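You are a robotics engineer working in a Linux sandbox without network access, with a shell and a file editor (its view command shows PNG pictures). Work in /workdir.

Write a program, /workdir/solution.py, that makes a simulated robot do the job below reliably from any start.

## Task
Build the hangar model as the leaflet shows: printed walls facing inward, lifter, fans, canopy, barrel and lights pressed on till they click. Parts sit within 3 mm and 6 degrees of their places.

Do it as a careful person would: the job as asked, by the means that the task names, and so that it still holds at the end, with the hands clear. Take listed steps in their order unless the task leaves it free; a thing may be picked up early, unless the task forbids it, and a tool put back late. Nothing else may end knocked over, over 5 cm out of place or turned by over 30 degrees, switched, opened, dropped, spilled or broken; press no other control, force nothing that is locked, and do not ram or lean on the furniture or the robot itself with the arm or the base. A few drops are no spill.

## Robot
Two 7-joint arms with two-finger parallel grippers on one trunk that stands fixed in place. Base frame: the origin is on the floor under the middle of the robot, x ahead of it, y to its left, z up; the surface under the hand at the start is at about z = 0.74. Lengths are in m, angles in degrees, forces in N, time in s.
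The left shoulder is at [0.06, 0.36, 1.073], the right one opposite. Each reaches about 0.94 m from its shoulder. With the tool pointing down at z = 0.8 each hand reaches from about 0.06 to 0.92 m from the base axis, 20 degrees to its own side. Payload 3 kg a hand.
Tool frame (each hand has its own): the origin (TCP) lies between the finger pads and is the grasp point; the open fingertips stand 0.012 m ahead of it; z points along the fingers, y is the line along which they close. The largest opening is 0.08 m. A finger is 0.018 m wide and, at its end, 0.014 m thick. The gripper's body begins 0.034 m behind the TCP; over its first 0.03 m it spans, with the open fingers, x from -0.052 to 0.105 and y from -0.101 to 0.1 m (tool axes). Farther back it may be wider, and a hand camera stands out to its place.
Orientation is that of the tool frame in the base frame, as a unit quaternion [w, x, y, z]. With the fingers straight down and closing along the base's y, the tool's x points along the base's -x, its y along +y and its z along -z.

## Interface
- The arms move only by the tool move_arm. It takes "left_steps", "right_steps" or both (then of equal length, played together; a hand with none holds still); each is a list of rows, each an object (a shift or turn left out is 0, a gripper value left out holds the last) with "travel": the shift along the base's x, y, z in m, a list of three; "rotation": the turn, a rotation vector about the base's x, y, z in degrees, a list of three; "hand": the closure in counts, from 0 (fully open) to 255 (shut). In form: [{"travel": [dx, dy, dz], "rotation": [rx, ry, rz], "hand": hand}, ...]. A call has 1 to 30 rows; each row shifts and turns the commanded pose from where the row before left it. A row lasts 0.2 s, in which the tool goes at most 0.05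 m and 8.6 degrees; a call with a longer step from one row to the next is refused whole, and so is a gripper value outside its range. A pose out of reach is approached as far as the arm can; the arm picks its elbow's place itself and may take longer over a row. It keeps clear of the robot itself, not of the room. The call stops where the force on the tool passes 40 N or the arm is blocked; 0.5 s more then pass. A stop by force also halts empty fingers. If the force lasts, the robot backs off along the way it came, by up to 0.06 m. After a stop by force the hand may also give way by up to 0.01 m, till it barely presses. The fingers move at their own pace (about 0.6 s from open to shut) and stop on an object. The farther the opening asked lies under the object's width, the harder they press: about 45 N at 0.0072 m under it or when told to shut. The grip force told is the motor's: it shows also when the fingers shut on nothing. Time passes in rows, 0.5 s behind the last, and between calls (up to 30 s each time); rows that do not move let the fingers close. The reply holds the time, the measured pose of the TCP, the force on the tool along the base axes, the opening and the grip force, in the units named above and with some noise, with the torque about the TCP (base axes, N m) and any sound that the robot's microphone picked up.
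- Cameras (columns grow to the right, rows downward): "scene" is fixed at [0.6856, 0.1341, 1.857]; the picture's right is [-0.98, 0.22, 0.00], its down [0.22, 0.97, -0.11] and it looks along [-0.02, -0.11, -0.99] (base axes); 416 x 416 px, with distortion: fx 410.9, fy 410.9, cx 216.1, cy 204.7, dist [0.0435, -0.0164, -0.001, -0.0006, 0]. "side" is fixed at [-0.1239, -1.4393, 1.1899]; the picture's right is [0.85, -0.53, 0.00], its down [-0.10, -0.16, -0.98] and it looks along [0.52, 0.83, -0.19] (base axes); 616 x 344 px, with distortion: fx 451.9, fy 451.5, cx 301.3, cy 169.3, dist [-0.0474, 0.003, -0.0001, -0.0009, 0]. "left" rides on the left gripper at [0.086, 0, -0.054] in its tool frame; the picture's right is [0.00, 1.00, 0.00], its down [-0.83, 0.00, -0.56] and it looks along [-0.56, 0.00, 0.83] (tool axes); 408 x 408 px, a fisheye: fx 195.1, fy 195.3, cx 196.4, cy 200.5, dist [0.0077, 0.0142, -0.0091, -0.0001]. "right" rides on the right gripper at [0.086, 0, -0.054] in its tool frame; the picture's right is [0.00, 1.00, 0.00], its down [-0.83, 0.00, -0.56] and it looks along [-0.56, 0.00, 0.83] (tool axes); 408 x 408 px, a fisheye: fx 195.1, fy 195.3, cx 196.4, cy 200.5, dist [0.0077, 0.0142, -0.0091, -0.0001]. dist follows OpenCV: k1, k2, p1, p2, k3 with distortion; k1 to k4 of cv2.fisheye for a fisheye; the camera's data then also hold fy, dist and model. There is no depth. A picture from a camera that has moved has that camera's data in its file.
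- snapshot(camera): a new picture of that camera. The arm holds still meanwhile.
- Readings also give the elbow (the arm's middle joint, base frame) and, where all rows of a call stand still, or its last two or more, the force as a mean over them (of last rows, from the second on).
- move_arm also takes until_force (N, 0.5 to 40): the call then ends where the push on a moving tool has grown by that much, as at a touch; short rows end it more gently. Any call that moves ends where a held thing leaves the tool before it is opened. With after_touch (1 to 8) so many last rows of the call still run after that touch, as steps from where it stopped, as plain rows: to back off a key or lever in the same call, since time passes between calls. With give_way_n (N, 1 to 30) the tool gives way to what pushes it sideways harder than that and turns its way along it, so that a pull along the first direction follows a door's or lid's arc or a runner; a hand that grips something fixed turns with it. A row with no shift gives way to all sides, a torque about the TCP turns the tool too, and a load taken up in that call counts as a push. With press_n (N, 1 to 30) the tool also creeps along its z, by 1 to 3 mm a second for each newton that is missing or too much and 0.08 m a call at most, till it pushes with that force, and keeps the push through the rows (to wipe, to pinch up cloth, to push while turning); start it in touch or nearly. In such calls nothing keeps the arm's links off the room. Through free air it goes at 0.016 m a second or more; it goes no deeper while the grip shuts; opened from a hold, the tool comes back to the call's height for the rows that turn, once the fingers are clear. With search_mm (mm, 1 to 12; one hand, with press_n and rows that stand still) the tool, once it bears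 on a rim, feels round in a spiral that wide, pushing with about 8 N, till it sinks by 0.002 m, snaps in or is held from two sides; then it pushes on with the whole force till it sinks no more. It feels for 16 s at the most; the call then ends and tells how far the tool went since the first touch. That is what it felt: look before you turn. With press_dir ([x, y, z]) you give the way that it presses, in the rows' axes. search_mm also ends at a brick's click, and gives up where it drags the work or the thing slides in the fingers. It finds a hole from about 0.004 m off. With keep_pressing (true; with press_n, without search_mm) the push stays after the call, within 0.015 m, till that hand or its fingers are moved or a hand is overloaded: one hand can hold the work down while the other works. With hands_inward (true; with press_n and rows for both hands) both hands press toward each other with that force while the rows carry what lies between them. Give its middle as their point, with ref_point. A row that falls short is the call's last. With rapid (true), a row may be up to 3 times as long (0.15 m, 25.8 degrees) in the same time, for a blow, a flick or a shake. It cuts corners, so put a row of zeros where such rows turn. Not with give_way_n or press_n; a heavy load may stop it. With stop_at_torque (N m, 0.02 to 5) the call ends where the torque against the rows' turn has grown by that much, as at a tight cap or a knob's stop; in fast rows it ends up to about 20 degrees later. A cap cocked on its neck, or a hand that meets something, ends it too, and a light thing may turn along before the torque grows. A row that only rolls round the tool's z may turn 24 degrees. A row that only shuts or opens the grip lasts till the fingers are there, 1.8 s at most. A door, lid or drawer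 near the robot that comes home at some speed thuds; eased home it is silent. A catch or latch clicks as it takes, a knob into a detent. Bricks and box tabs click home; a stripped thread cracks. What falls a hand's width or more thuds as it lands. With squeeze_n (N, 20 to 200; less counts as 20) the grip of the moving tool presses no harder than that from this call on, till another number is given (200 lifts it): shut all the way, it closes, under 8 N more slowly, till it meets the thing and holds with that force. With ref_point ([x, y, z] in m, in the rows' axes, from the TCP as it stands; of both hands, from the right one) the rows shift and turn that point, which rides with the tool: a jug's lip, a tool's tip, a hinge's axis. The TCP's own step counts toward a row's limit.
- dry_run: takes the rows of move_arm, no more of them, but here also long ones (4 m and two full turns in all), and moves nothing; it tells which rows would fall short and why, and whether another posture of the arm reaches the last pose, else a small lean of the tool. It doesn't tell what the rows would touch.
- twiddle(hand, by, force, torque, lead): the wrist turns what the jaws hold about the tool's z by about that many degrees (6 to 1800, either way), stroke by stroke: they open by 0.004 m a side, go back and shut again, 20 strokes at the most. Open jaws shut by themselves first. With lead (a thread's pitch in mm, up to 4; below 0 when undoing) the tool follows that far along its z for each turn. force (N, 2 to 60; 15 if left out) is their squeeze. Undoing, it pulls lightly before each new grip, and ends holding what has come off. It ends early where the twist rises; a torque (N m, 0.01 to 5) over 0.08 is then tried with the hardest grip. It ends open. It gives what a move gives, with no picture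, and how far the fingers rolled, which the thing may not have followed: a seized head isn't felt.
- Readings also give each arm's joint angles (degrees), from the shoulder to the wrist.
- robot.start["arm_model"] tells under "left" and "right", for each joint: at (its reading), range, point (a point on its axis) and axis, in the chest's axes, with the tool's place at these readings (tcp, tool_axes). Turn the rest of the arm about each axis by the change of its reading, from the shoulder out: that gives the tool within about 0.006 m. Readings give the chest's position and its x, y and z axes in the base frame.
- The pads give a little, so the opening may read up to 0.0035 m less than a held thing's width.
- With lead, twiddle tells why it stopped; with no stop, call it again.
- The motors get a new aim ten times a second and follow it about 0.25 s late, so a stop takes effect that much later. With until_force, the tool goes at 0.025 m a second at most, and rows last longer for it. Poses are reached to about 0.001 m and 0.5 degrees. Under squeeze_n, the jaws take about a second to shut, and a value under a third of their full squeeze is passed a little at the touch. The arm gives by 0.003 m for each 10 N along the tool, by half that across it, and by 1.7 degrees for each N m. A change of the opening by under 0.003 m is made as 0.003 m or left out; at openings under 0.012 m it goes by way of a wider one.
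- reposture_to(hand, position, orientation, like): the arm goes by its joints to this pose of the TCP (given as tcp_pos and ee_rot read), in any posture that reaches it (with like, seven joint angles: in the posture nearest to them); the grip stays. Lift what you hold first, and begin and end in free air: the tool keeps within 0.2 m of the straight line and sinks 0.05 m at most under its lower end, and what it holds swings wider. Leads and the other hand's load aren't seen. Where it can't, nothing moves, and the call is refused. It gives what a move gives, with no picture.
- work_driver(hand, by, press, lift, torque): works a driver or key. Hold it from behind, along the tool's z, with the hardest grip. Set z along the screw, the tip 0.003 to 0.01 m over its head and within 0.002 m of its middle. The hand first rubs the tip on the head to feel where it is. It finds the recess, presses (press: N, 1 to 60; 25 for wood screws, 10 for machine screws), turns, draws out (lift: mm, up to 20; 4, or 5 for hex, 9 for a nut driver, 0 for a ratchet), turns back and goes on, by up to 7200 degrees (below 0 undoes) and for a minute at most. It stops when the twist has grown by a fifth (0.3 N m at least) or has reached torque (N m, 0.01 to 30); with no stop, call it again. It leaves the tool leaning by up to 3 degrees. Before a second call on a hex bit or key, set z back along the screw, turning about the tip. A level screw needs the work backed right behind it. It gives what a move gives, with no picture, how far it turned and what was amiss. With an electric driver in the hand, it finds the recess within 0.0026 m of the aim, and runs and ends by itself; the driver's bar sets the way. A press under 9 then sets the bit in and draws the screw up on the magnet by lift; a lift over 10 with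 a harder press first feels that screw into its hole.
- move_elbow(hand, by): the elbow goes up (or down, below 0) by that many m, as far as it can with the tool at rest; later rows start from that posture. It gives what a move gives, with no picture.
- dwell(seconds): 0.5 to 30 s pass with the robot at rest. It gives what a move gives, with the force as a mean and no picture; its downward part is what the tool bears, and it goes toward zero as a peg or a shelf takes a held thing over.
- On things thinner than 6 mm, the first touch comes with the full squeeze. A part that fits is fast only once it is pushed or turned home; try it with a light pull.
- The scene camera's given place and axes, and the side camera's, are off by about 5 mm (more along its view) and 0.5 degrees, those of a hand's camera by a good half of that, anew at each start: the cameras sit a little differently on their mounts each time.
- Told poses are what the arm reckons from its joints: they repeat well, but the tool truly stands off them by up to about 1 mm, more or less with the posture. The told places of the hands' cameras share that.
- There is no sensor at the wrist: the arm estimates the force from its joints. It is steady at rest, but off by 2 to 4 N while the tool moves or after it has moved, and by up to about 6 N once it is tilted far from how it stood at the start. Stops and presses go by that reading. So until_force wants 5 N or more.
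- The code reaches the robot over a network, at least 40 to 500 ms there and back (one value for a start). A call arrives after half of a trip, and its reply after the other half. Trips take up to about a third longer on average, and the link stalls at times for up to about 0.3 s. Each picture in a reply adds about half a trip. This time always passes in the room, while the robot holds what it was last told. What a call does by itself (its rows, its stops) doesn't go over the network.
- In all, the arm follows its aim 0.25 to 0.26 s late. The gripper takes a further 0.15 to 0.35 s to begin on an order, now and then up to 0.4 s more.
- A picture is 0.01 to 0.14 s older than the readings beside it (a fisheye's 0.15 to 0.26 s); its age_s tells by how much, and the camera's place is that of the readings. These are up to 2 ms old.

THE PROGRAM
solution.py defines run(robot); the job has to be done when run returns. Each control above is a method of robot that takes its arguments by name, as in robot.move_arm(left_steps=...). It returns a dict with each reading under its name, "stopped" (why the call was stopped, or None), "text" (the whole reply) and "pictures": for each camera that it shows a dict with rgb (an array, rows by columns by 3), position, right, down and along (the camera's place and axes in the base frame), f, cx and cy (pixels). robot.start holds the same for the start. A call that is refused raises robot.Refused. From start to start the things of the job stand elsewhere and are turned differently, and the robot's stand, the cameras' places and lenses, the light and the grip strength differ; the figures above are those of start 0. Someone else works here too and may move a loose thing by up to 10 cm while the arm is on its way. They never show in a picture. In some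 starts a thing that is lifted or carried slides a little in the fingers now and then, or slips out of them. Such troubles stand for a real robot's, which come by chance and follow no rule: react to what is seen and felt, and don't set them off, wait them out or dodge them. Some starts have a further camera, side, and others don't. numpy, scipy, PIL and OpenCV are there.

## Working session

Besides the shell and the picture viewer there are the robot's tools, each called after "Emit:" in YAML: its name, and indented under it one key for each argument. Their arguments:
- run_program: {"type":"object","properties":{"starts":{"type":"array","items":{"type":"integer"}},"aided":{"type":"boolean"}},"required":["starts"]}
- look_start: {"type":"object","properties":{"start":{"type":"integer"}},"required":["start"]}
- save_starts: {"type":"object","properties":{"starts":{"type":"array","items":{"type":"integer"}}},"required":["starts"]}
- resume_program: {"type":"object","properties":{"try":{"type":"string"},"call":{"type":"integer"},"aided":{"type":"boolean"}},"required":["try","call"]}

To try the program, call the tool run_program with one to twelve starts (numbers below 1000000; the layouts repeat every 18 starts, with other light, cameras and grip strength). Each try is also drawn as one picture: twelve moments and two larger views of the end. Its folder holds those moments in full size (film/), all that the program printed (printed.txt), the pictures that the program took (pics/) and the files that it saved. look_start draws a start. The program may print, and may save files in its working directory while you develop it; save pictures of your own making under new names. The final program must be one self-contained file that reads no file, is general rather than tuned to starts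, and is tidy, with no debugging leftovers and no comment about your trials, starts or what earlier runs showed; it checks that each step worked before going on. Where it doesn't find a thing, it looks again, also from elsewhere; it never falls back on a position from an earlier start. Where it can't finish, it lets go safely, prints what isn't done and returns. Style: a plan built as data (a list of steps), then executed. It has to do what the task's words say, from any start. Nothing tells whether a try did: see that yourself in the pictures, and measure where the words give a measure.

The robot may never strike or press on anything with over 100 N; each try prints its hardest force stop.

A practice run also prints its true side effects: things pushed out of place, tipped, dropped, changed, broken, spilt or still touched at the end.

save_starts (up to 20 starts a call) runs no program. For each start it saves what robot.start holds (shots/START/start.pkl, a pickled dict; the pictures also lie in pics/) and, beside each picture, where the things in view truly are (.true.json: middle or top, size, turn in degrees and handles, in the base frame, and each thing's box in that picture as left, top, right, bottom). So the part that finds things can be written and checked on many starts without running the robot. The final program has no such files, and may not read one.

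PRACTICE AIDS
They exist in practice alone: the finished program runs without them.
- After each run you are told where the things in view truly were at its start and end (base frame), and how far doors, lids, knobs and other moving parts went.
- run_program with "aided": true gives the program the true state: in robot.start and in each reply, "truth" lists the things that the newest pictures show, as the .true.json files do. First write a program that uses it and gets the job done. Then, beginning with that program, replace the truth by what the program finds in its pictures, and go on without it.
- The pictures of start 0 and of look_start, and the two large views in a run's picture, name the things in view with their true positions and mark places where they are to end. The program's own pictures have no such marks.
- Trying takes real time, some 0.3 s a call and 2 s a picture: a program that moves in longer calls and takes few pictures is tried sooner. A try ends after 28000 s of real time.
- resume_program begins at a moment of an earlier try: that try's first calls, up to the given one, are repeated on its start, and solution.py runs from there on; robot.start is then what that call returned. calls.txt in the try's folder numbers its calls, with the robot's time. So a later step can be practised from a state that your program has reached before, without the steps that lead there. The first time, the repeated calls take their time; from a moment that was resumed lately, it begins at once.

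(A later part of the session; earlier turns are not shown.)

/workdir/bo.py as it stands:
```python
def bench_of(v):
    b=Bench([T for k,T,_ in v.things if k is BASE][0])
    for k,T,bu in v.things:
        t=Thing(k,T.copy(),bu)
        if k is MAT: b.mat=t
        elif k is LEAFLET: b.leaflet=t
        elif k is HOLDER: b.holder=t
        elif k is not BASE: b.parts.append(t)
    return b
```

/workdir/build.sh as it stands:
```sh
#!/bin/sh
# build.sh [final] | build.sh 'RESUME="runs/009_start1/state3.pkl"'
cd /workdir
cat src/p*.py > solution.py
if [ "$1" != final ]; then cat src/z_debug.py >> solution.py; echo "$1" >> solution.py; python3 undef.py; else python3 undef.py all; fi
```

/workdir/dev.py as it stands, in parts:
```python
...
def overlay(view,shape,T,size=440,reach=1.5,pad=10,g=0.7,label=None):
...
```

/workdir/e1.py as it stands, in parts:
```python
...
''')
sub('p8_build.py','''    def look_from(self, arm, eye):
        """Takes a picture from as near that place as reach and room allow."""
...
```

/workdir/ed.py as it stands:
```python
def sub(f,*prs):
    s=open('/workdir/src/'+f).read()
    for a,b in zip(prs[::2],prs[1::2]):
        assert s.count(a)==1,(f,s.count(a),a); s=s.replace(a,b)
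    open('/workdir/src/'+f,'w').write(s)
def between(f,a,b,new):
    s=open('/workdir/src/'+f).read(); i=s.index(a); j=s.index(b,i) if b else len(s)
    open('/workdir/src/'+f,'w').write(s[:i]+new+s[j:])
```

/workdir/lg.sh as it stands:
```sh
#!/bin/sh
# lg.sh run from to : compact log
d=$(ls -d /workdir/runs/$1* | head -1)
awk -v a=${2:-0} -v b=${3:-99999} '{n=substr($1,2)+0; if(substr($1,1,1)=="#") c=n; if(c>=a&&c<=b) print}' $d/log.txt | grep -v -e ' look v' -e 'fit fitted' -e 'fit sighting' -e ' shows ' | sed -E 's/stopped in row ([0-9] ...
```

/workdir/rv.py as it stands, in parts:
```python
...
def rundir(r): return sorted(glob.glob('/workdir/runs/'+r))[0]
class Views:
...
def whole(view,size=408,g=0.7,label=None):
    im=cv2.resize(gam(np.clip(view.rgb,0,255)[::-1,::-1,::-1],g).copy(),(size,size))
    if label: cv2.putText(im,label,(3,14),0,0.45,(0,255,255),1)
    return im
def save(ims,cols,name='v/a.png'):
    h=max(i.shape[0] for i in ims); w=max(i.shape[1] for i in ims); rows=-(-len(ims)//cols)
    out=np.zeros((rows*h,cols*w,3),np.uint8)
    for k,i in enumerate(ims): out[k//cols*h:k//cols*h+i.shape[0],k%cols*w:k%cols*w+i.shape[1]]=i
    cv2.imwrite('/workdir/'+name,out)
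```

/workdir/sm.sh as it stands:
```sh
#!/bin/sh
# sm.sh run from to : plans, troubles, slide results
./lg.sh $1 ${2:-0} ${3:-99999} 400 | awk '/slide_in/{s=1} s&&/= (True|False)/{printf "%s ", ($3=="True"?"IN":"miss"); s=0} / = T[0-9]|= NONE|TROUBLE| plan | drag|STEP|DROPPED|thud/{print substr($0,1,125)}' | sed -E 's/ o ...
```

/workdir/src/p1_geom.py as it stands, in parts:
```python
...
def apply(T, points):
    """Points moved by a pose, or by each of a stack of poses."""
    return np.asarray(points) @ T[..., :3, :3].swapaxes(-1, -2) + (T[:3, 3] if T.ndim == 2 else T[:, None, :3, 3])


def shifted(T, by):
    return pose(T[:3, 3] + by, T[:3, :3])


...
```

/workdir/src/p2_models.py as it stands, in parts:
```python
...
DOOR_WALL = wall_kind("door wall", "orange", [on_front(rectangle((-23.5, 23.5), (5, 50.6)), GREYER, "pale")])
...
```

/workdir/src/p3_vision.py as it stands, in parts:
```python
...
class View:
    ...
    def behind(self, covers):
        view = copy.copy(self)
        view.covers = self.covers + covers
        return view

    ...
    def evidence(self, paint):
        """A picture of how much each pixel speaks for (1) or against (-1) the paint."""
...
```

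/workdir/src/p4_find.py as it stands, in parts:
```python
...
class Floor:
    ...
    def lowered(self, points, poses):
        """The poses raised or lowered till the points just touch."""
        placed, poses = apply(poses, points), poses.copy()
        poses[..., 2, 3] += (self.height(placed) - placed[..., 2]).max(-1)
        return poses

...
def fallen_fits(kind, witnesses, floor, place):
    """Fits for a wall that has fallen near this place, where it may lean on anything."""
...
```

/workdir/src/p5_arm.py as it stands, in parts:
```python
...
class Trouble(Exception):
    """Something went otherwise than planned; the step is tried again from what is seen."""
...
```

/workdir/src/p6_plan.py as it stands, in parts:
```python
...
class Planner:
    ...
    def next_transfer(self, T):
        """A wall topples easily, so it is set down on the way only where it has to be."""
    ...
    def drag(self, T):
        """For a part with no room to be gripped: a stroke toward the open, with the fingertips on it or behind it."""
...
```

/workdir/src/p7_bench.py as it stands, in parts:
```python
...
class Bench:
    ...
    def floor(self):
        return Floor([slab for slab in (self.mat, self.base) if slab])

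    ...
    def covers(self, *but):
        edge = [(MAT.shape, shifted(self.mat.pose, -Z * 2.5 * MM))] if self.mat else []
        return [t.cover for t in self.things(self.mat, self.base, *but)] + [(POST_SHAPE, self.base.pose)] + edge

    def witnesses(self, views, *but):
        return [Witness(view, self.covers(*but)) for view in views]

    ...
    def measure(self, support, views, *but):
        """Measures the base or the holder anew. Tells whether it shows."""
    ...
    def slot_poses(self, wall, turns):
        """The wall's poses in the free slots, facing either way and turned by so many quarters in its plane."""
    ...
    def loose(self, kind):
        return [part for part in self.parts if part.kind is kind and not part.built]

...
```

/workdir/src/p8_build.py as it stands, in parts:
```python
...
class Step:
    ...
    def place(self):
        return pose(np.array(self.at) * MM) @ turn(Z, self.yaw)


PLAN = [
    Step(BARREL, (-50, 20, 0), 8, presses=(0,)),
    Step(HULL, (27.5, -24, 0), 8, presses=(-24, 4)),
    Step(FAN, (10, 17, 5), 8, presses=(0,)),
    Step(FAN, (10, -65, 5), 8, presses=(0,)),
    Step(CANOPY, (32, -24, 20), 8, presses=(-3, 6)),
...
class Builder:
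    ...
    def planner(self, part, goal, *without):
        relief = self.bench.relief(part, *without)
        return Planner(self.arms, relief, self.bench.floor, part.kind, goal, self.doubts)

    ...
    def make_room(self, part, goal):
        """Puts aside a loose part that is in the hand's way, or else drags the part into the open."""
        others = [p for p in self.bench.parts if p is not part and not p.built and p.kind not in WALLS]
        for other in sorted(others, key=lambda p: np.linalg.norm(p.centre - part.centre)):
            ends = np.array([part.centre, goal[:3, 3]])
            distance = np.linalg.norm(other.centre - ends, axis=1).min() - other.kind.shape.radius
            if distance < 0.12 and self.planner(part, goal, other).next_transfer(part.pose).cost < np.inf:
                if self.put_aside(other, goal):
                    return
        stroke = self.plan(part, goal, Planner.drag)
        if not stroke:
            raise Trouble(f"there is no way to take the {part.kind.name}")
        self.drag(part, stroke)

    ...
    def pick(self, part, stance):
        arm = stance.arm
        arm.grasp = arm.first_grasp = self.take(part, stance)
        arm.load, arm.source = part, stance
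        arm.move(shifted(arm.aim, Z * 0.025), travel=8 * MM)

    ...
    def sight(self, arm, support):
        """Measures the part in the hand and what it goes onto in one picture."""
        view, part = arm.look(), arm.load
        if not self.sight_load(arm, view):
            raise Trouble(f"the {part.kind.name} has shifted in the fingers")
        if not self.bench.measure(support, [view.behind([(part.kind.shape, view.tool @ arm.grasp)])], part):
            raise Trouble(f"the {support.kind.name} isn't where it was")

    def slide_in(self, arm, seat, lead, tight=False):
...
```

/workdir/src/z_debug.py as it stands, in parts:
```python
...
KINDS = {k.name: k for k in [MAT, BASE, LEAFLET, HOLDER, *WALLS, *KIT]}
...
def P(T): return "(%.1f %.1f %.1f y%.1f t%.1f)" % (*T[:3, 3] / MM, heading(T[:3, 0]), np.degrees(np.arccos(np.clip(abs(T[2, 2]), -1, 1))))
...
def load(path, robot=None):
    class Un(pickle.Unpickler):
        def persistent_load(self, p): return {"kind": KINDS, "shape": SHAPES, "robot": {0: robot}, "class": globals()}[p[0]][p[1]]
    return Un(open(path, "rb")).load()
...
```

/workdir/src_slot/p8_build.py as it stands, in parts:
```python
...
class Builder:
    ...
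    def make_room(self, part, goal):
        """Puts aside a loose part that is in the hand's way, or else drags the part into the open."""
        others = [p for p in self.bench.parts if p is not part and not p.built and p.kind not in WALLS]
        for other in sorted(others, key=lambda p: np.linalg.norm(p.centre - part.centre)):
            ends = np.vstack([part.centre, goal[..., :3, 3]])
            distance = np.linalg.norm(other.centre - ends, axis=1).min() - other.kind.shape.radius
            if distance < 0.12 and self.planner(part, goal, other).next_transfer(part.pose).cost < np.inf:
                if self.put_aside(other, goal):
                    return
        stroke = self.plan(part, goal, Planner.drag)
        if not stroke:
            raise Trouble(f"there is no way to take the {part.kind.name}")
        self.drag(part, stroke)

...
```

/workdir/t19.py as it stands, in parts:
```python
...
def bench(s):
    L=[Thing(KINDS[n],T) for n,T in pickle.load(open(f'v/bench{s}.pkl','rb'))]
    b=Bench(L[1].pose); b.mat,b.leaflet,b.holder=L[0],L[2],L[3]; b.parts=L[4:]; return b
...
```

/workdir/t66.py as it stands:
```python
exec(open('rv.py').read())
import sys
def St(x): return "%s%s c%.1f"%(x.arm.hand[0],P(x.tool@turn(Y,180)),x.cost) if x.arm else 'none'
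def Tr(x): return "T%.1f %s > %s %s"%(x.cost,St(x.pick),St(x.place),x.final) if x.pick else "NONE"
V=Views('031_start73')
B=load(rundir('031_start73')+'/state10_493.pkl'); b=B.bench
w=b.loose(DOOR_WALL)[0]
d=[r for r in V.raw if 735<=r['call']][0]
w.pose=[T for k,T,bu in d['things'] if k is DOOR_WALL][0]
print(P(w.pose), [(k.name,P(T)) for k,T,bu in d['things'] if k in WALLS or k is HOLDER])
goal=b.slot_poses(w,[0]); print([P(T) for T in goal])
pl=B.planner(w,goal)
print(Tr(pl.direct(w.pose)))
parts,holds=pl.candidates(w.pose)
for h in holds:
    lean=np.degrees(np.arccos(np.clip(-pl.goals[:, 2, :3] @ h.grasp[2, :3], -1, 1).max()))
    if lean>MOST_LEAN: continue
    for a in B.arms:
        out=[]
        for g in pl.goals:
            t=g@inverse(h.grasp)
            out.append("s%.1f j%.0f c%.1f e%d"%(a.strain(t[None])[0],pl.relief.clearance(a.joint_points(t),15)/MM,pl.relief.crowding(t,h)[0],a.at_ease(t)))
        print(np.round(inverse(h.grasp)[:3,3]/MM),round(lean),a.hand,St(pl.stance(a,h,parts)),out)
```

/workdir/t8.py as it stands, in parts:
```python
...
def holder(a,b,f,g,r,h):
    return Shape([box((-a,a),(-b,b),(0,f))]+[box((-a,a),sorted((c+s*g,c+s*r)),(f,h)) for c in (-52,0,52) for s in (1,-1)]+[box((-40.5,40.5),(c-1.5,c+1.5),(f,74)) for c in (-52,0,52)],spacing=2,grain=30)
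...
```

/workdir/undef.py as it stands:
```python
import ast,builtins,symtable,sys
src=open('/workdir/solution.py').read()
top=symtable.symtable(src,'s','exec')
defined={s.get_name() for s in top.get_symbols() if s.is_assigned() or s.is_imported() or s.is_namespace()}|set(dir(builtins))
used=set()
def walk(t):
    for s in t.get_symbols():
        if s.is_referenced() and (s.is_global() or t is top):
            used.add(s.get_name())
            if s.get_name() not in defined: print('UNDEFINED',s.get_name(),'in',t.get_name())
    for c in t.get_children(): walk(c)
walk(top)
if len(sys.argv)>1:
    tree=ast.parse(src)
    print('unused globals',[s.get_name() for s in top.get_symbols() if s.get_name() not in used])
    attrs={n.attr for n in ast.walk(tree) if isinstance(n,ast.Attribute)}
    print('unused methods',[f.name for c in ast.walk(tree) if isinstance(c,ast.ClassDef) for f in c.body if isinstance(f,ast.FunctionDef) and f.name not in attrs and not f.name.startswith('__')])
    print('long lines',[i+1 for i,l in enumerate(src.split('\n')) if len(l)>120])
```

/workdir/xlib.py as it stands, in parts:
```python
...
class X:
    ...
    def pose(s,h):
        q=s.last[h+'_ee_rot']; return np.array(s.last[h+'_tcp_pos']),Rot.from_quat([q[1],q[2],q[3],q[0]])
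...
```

```bash
cd /workdir && python3 - <<'E'
from ed import *
sub('p8_build.py','''            ends = np.array([part.centre, goal[:3, 3]])
''','''            ends = np.vstack([part.centre, goal[..., :3, 3]])
''','''        """Measures the part in the hand and what it goes onto in one picture."""
''','''        """Measures the part in the hand and what it goes onto in one picture. A leaning hand may not see the holder."""
''','''        if not self.bench.measure(support, [view.behind([(part.kind.shape, view.tool @ arm.grasp)])], part):
            raise Trouble(f"the {support.kind.name} isn't where it was")
''','''        seen = self.bench.measure(support, [view.behind([(part.kind.shape, view.tool @ arm.grasp)])], part)
        if support is self.bench.base and not seen:
            raise Trouble("the base isn't where it was")
''')
E
python3 t62.py 032_start93 door | cut -c1-400; python3 t62.py 032_start91 pipe; python3 t62.py 032_start100 pipe; ./lg.sh 032_start93 508 570 170 | grep -v " fit \| \. " | head -20; cat > t65.py <<'E'
exec(open('rv.py').read())
ims=[]
for r,call in (('032_start93',521),('032_start91',495),('032_start100',519)):
    V=Views(r); ks=[k for k,d in enumerate(V.raw) if d['call']<=call][-3:]
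    ims+=[whole(V[k],400,label=r[4:]+' v%d'%k) for k in ks]
save(ims,3)
E
python3 t65.py
```

```text
032_start93 door #486 v127(696 235 y-90 t0 z756+68) #512 v133(700 34 y-75 t47 z765+59) #521 TROUBLE
032_start91 pipe #453 v123(698 185 y-90 t0 z756+68) #479 v129(712 125 y-44 t79 z750+32)
032_start100 pipe #484 v130(698 185 y-90 t0 z756+68) #510 v136(703 168 y-78 t90 z770+3)
#508 DROPPED
#508 free_hands
#510 look_at_base
#512 study door wall(719.9 35.8 765.6 y-90.5 t0.3)
#521 follow door wall(719.9 35.8 765.6 y-90.5 t0.3) [v134 v135 v136]
#521 = False 23.9s
#521 TROUBLE the door wall isn't where it was
#521 free_hands
#523 look_at_base
#525 search
#559 find_missing [v138 v139 v140 v141 v142 v143]
#559 = [door wall(615.4 -121.5 766.4 y138.9 t90.0) door wall(673.4 64.1 766.4 y-123.6 t90.0)] 7.7s
#559 free_hands
#561 look_at_base
#563 search
```

View /workdir/v/a.png

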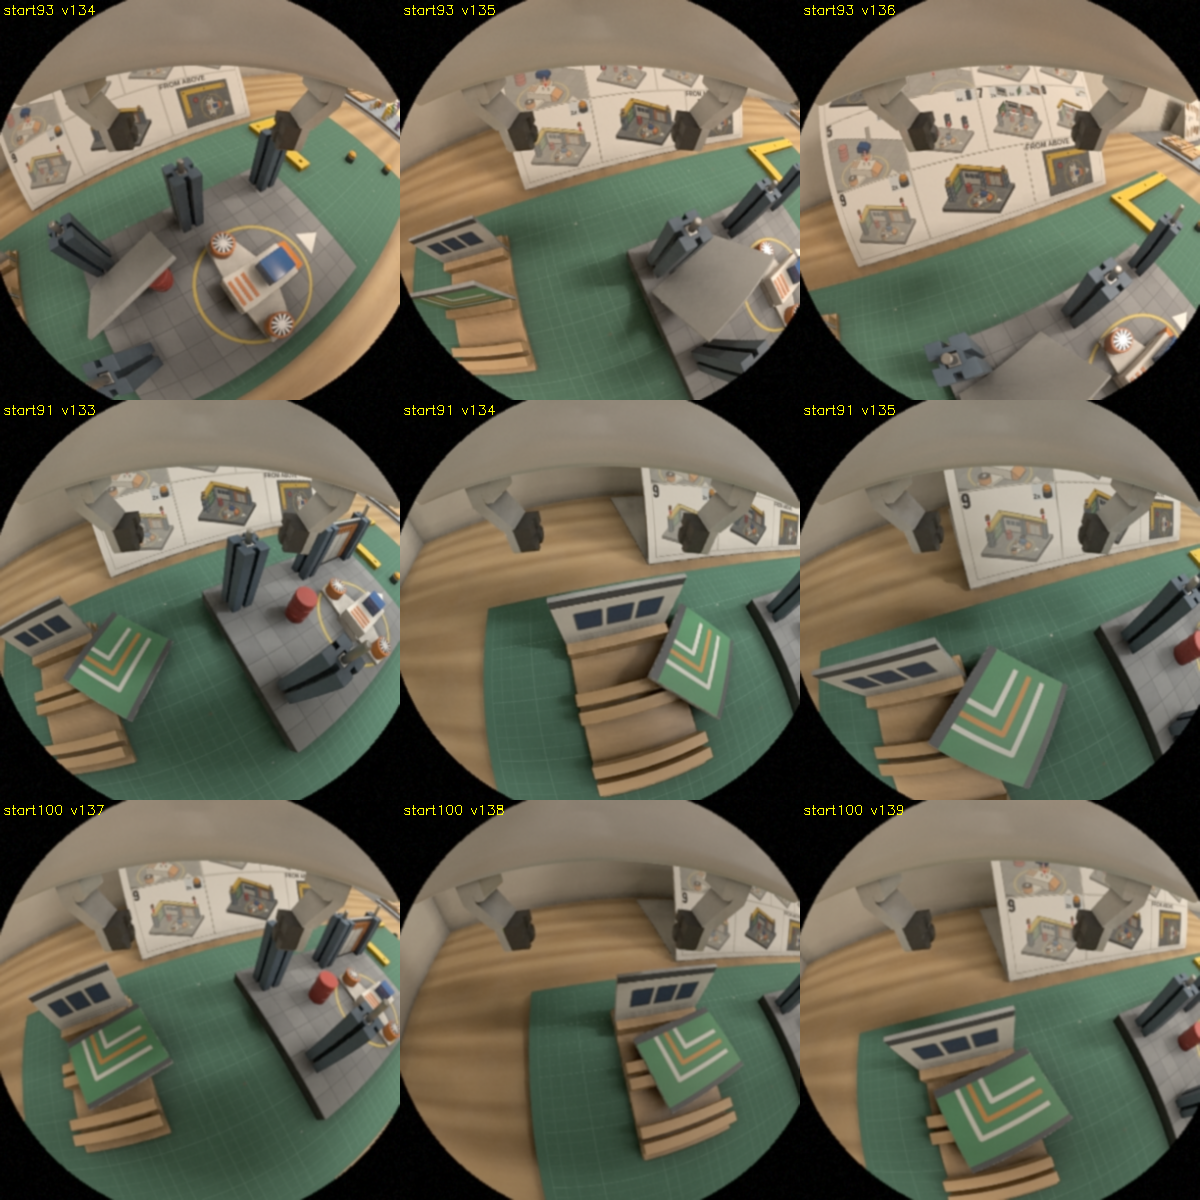

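```bash
cd /workdir && cat > t60.py <<'E'
# offline wall recovery plan from RUN/pickle
exec(open('t66.py').read().split("V=Views")[0]); import time
def recover(B,w,n=6):
    b=B.bench; B.doubts=[]
    for a in B.arms: a.load=None
    for _ in range(n):
        t0=time.time(); goal=b.base.pose@[s for s in PLAN if s.kind is w.kind][0].place; what='fit  '
        if not w.upright:
            goal,sides=b.slot_poses(w,[0]),b.slot_poses(w,[1,3]); what='slot '
            if abs(w.pose[2,1])>0.6 and B.planner(w,sides).next_transfer(w.pose).cost<np.inf: goal=sides; what='side '
        pl=B.planner(w,goal); t=pl.next_transfer(w.pose)
        if not t.pick: t=pl.drag(w.pose); what='drag '
        print('  ',P(w.pose),what,Tr(t),'%.0fs'%(time.time()-t0),flush=True)
        if not t.pick or (t.final and what=='fit  '): break
        w.pose=t.place.part if t.final else b.floor.lowered(w.kind.shape.corners,t.place.part if what!='drag ' else shifted(w.pose,(t.place.part-t.pick.part)[:3,3]))
if __name__=='__main__':
    B=load(rundir(sys.argv[1])+'/'+sys.argv[2]); recover(B,B.bench.loose(KINDS[sys.argv[3]+' wall'])[0])
E
(python3 t60.py 032_start91 end.pkl pipe > v/n0.txt & python3 t60.py 032_start100 end.pkl pipe > v/n1.txt; wait); cat v/n0.txt v/n1.txt; ./sm.sh 032_start90 457 960 | cut -c1-150 | grep "=" 
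```

```text
   (687.0 102.3 758.8 y-44.3 t77.7) drag  T11.9 l(668.7 167.6 784.8 y0.0 t0.0) c0.7 > l(711.1 125.1 784.8 y0.0 t0.0) c0.7 False 1s
   (729.4 59.9 759.5 y-44.3 t77.7) side  T15.1 l(743.4 88.2 783.5 y-47.6 t12.7) c2.0 > l(441.2 124.8 756.4 y-90.0 t15.0) c1.2 False 1s
   (407.2 110.4 741.5 y-90.0 t90.0) side  T11.0 l(441.2 87.3 756.7 y-90.0 t49.0) c2.5 > l(660.2 185.0 819.4 y180.0 t41.0) c5.4 True 0s
   (645.1 219.1 796.3 y-113.2 t90.1) slot  T7.5 l(645.0 160.4 818.5 y-90.0 t50.1) c2.4 > l(645.1 207.3 814.5 y-90.1 t39.9) c1.7 True 0s
   (645.1 185.2 755.8 y89.9 t0.1) fit   T1.5 l(645.1 185.1 817.8 y89.9 t0.1) c0.8 > l(675.5 5.0 826.8 y0.1 t0.2) c0.7 True 0s
   (669.7 160.9 771.0 y-77.8 t89.4) drag  T9.0 l(736.2 110.3 784.2 y30.0 t0.0) c0.8 > l(681.2 205.6 784.2 y30.0 t0.0) c0.8 False 1s
   (614.7 256.1 751.7 y-77.8 t89.4) side  T13.0 l(647.8 263.2 764.6 y-77.8 t0.7) c1.0 > l(440.2 114.2 754.5 y-90.0 t0.0) c0.8 False 1s
   (406.2 114.2 741.5 y-90.0 t90.0) side  T11.0 l(440.2 91.1 756.7 y-90.0 t49.0) c2.5 > l(661.4 185.3 818.7 y-179.9 t40.9) c5.4 True 0s
   (646.2 219.3 795.6 y-150.9 t90.1) slot  T7.5 l(646.3 160.6 817.8 y-89.8 t50.1) c2.4 > l(646.2 207.6 813.7 y-90.0 t39.9) c1.7 True 0s
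   (646.4 185.4 755.0 y90.1 t0.1) fit   T1.6 l(646.2 185.3 817.0 y90.1 t0.1) c0.8 > l(675.9 4.8 827.0 y-0.0 t0.2) c0.7 True 0s
#468 = T2.9 left(695.9 334.7 818.3 y90.0 t0.0) c0.8 > left(773.8 12.8 827.7 y90.0 t0.2) c2.0 True 0.2s
#478 . l 4 [0. 0. 0.] hand=191 -> [720.5 230.4 929.8] F [-0.7, 0.2, -2.0].2 ELBOW[0.3079, 0.4201, 1.277] thud 
#499 = T10.8 left(757.4 255.6 765.9 y90.4 t15.0) c1.9 > left(412.8 191.7 756.4 y135.0 t15.0) c1.0 False 7.7s
#525 = T6.9 left(429.6 172.1 756.8 y135.1 t45.0) c2.0 > left(441.8 58.4 783.1 y45.0 t45.0) c2.0 False 0.7s
#561 = T6.9 left(457.8 73.6 756.8 y-136.6 t45.0) c2.1 > left(441.8 100.4 783.1 y45.0 t45.0) c2.0 False 1.6s
#594 = T6.4 right(413.3 108.0 783.3 y-44.1 t49.9) c2.0 > right(432.5 109.0 799.2 y-45.0 t40.0) c1.8 False 4.2s
#627 = T6.8 left(404.3 82.6 756.8 y134.8 t45.0) c2.0 > left(420.8 100.4 783.1 y45.0 t45.0) c2.0 False 1.4s
#665 = T6.9 left(380.8 61.3 756.8 y-134.8 t45.0) c2.2 > left(441.8 79.4 783.1 y45.0 t45.0) c2.0 False 2.2s
#703 = T7.1 left(459.9 95.7 756.8 y-135.1 t45.0) c2.1 > left(441.8 37.4 783.1 y45.0 t45.0) c1.9 False 1.9s
#743 = T6.8 left(402.5 -5.2 756.8 y-134.6 t45.0) c2.2 > left(441.8 -4.6 783.1 y45.0 t45.0) c1.9 False 1.4s
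#779 = T6.8 right(404.0 -42.8 756.8 y-135.1 t45.0) c2.0 > right(409.9 -9.8 783.1 y-90.0 t45.0) c1.9 False 1.8s
#817 = T8.6 right(409.8 46.8 754.0 y-90.2 t0.0) c0.9 > right(409.9 68.6 754.5 y180.0 t0.0) c0.6 False 8.3s
#846 = T6.8 right(411.6 66.9 756.8 y179.9 t45.0) c2.1 > right(430.9 95.2 783.1 y-90.0 t45.0) c1.8 False 1.7s
#875 = T6.8 left(456.9 111.6 784.5 y-179.9 t50.0) c1.9 > left(695.2 338.7 816.4 y90.0 t40.2) c2.2 True 0.3s
#919 = T4.3 left(700.1 335.1 818.2 y90.0 t5.2) c1.7 > left(773.0 11.8 827.8 y89.8 t0.1) c2.5 True 0.3s
#951 = T1.5 left(747.3 335.0 818.1 y90.0 t0.1) c0.8 > left(725.3 154.6 827.9 y179.9 t0.1) c0.7 True 0.1s
```

```bash
cd /workdir && ./lg.sh 032_start90 534 546 150 | grep -v "fit \|repo" ; ./lg.sh 032_start90 574 584 150 | grep -v "fit \|repo"; ./lg.sh 032_start90 641 648 150 | grep -v "fit \|repo"; sed -n 125,231p src/p5_arm.py | grep -n "def ease" -A42
```

```text
#534 . l 4 [0. 0. 0.] hand=255 -> [430.2 171.4 755. ] F [-0.6, -2.1, 2.7] op67.0 
#535 . l 6 [ 0. 0. 25.] -> [429.3 171.4 778.6] F [-1.4, -2.9, -4.6] op67.0 
#535 set_down left(441.8 58.4 783.1 y45.0 t45.0) c2.0 op80
#536 . l 30 [ 10.8 -113.9 101.77] -> [441.1 58. 880.5] F [-0.6, 0.8, 0.1] op66.6 
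#537 . l 9 [ 0. 0. -76.82] -> [440.5 58.4 803.4] F [-0.9, 0.0, -1.2] op66.6 
#538 load v149 [-0.16 0.24 -0.07 | 0.02 -0.33 -0.07] True
#539 . l 3 [0. 0. 0.] uf=11 -> [440.5 58.5 803.3] F [-0.9, 0.4, -1.4] op66.6 
#540 . l 14 [ 0. 0. -20.7] uf=6 -> [441.2 58.4 783.4] F [-2.9, 1.3, 3.1] op66.6 
#540 let_go left 0.08
#541 . l 4 [0. 0. 0.] hand=0 -> [442. 59. 784.4] F [-0.8, 2.2, 1.3] op79.6 
#542 . l 7 [ 0. 0. 48.] -> [440.7 58.7 830. ] F [-0.6, -0.3, -1.0] op79.6 
#542 free_hands
#543 . l 6 [ 0. 0. 29.45] -> [440.8 58.3 859.5] F [-1.8, -0.2, -1.1] op79.6 
#544 . l 29 [ 78.77 302.42 272.5 ] -> [ 518.8 359.3 1132.5] F [-2.4, 0.9, -1.9] op79.6 
#545 study door wall(406.9 72.6 780.8 y33.8 t90.0)
#546 . l 4 [0. 0. 0.] hand=0 -> [ 520.2 360.2 1133.3] F [-1.2, 0.2, -0.6] op79.6 
#574 . l 30 [ -79.39 -261.05 -301.07] -> [438.8 100.5 831.7] F [-1.5, 0.9, -1.5] op67.0 
#575 . l 4 [ 0. 0. -28.33] -> [439.6 100.1 803.6] F [-1.1, -0.1, -2.1] op67.0 
#576 load v158 [-0.22 0.03 -0.16 | -0.02 -0.47 0.01] True
#577 . l 3 [0. 0. 0.] uf=11 -> [439.7 100.2 803.5] F [-0.7, 0.3, -1.8] op67.0 
#578 . l 14 [ 0. 0. -20.93] uf=6 -> [439.8 100.4 783.5] F [-0.1, 1.0, 2.3] op67.0 
#578 let_go left 0.08
#579 . l 4 [0. 0. 0.] hand=0 -> [439.5 99.8 782.9] F [-0.4, 1.5, -1.1] op79.9 
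#580 . l 7 [ 0. 0. 48.] -> [439.2 100.2 830.3] F [-1.5, 0.2, -0.6] op79.9 
#580 free_hands
#581 . l 6 [ 0. 0. 29.97] -> [438.9 100.5 860.4] F [-1.1, -0.2, -1.0] op79.9 
#582 . l 29 [ 79.39 261.05 272.36] -> [ 519.8 360.1 1132.9] F [-0.7, 0.1, -1.2] op79.9 
#583 study door wall(406.2 114.9 781.0 y-138.5 t90.0)
#584 . l 4 [0. 0. 0.] hand=0 -> [ 519.8 360. 1132.9] F [-1.9, 1.0, -1.3] op79.9 
#641 . l 4 [ 0. 0. -28.35] -> [418.7 100. 803.5] F [-0.6, -0.1, 0.4] op67.0 
#642 load v173 [-0.19 0.02 -0.08 | -0.04 -0.38 0.05] True
#643 . l 3 [0. 0. 0.] uf=11 -> [418.7 100.1 803.6] F [-0.7, -0.1, 0.2] op67.0 
#644 . l 15 [ 0. 0. -21.25] uf=6 -> [418.8 100.3 783.5] F [0.5, -1.0, 0.7] op67.0 
#644 let_go left 0.08
#645 . l 4 [0. 0. 0.] hand=0 -> [418.9 100.3 782.4] F [0.5, -1.0, -0.3] op79.9 
#646 . l 7 [ 0. 0. 48.] -> [418.1 100.1 830.7] F [-0.8, -1.8, -1.1] op79.9 
#646 free_hands
#647 . l 6 [ 0. 0. 30.61] -> [418.4 100.6 861.5] F [-0.4, -0.3, -1.2] op79.9 
#648 . l 29 [100.33 260.98 272.19] -> [ 519.9 359.8 1133.9] F [-0.7, -0.4, -2.0] op79.9 
65:    def ease(self, *waypoints):
66-        """A slow move close to things, which ends at a touch."""
67-        self.move(*waypoints, travel=3 * MM, until_force=TOUCH_FORCE + 3)
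68-
69-    def feel(self, shift, force=TOUCH_FORCE, travel=1.5 * MM):
70-        """Goes straight on till the tool meets that force. Tells whether it did."""
71-        stopped = self.send(self.between(self.aim, shifted(self.aim, shift), travel), until_force=force)
72-        if stopped and "force" not in stopped:
73-            raise Trouble(f"the {self.hand} arm: {stopped}")
74-        return bool(stopped)
75-
76-    def settle(self, goal, point=(0, 0, 0), within=0.3 * MM):
77-        """Comes down onto the goal again and again, making up for what the point (tool axes) missed the last time."""
78-        for gain in (1, 0.9, 0.6, 0.6, 0.5, 0.5, 0.5):
79-            roll = np.degrees(twist_between(self.tool, goal)[5])
80-            miss = apply(goal, point) - apply(self.tool @ turn(Z, roll), point)
81-            if np.linalg.norm(miss[:2]) < within and abs(roll) < within / MM and miss[2] > -MM:
82-                return
83-            aim = shifted(self.aim @ turn(Z, gain * roll), gain * miss)
84-            self.ease(shifted(aim, Z * 7 * MM), aim)
85-            within *= 1.08
86-
87-    def press(self, force, rocks=0, axis=Y):
88-        """Pushes down, giving way sideways; rocks so often about the axis unless there is a click; eases off."""
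89-        def push(newtons, angles=6 * (0,)):
90-            poses = [swung(self.aim, axis * np.radians(angle), self.aim[:3, 3]) for angle in angles]
91-            self.send(poses, press_n=newtons, press_dir=[0, 0, -1], give_way_n=2)
92-
93-        push(force)
94-        for _ in range(rocks):
95-            if not self.clicks:
96-                push(force, (1, 2, 3, 3, 2, 1, 0, -1, -2, -3, -3, -2, -1, 0))
97-        push(3)
98-        self.aim = self.tool
99-
100-    def grip(self, opening):
101-        counts = int(np.clip(255 * (1 - opening / FULL_OPENING), 0, 255))
102-        if self.command(**{f"{self.hand}_steps": [{"hand": counts}, {}, {}, {}]}):
103-            self.aim = self.tool
104-
105-    def look(self):
106-        picture = self.robot.snapshot(camera=self.hand)["pictures"][self.hand]
107-        return View(picture, self.tool, self.mount, self.opening, self.grey)
```

```bash
cd /workdir && cat > t65.py <<'E'
exec(open('rv.py').read()); exec(open('bo.py').read())
V=Views('032_start93'); vs=[V[k] for k in (134,135,136)]; b=bench_of(vs[0]); w=b.loose(DOOR_WALL)[0]
W=b.witnesses(vs,w); ims=[]
for x in W:
    e=x.view.evidence('plain')*x.masks[...,0]
    ims.append(cv2.resize(np.uint8(np.dstack([np.clip(-e,0,1)*255,np.clip(e,0,1)*255,np.clip(e,0,1)*255]))[::-1,::-1],(400,400)))
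fits=sorted(fallen_fits(DOOR_WALL,W,b.floor,w.centre),key=lambda f:-f[1])
for T,s in fits[:6]: print(P(T),np.round(apply(T,DOOR_WALL.shape.centre),3),"%.2f"%s)
ims+=[overlay(v.behind(b.covers(w)),DOOR_WALL.shape,fits[0][0],400,pad=40) for v in vs]
save(ims,3)
E
python3 t65.py
```

```text
(732.7 -48.1 752.6 y96.6 t75.5) [ 0.732 -0.015  0.761] 0.38
(730.3 17.9 769.8 y-83.4 t104.8) [ 0.732 -0.015  0.761] 0.37
(694.1 18.4 790.0 y179.8 t112.0) [0.694 0.05  0.777] 0.36
(694.5 81.4 764.6 y-0.2 t68.0) [0.694 0.05  0.777] 0.36
(649.5 30.0 815.0 y0.5 t96.5) [ 0.648 -0.004  0.811] 0.35
(647.5 -32.5 782.1 y172.4 t154.5) [ 0.637 -0.042  0.751] 0.34
```

View /workdir/v/a.png

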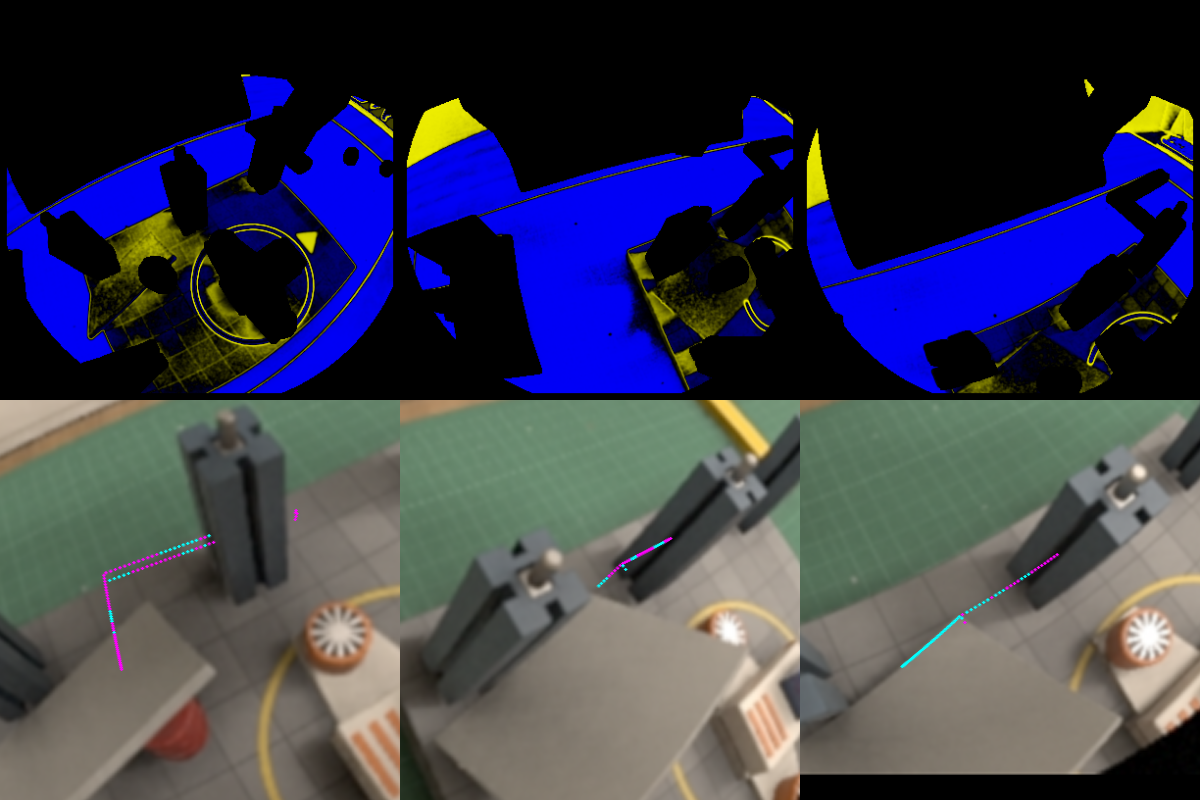

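```bash
cd /workdir && ./build.sh 'DROP="one"'
```

```text
(no output)
```

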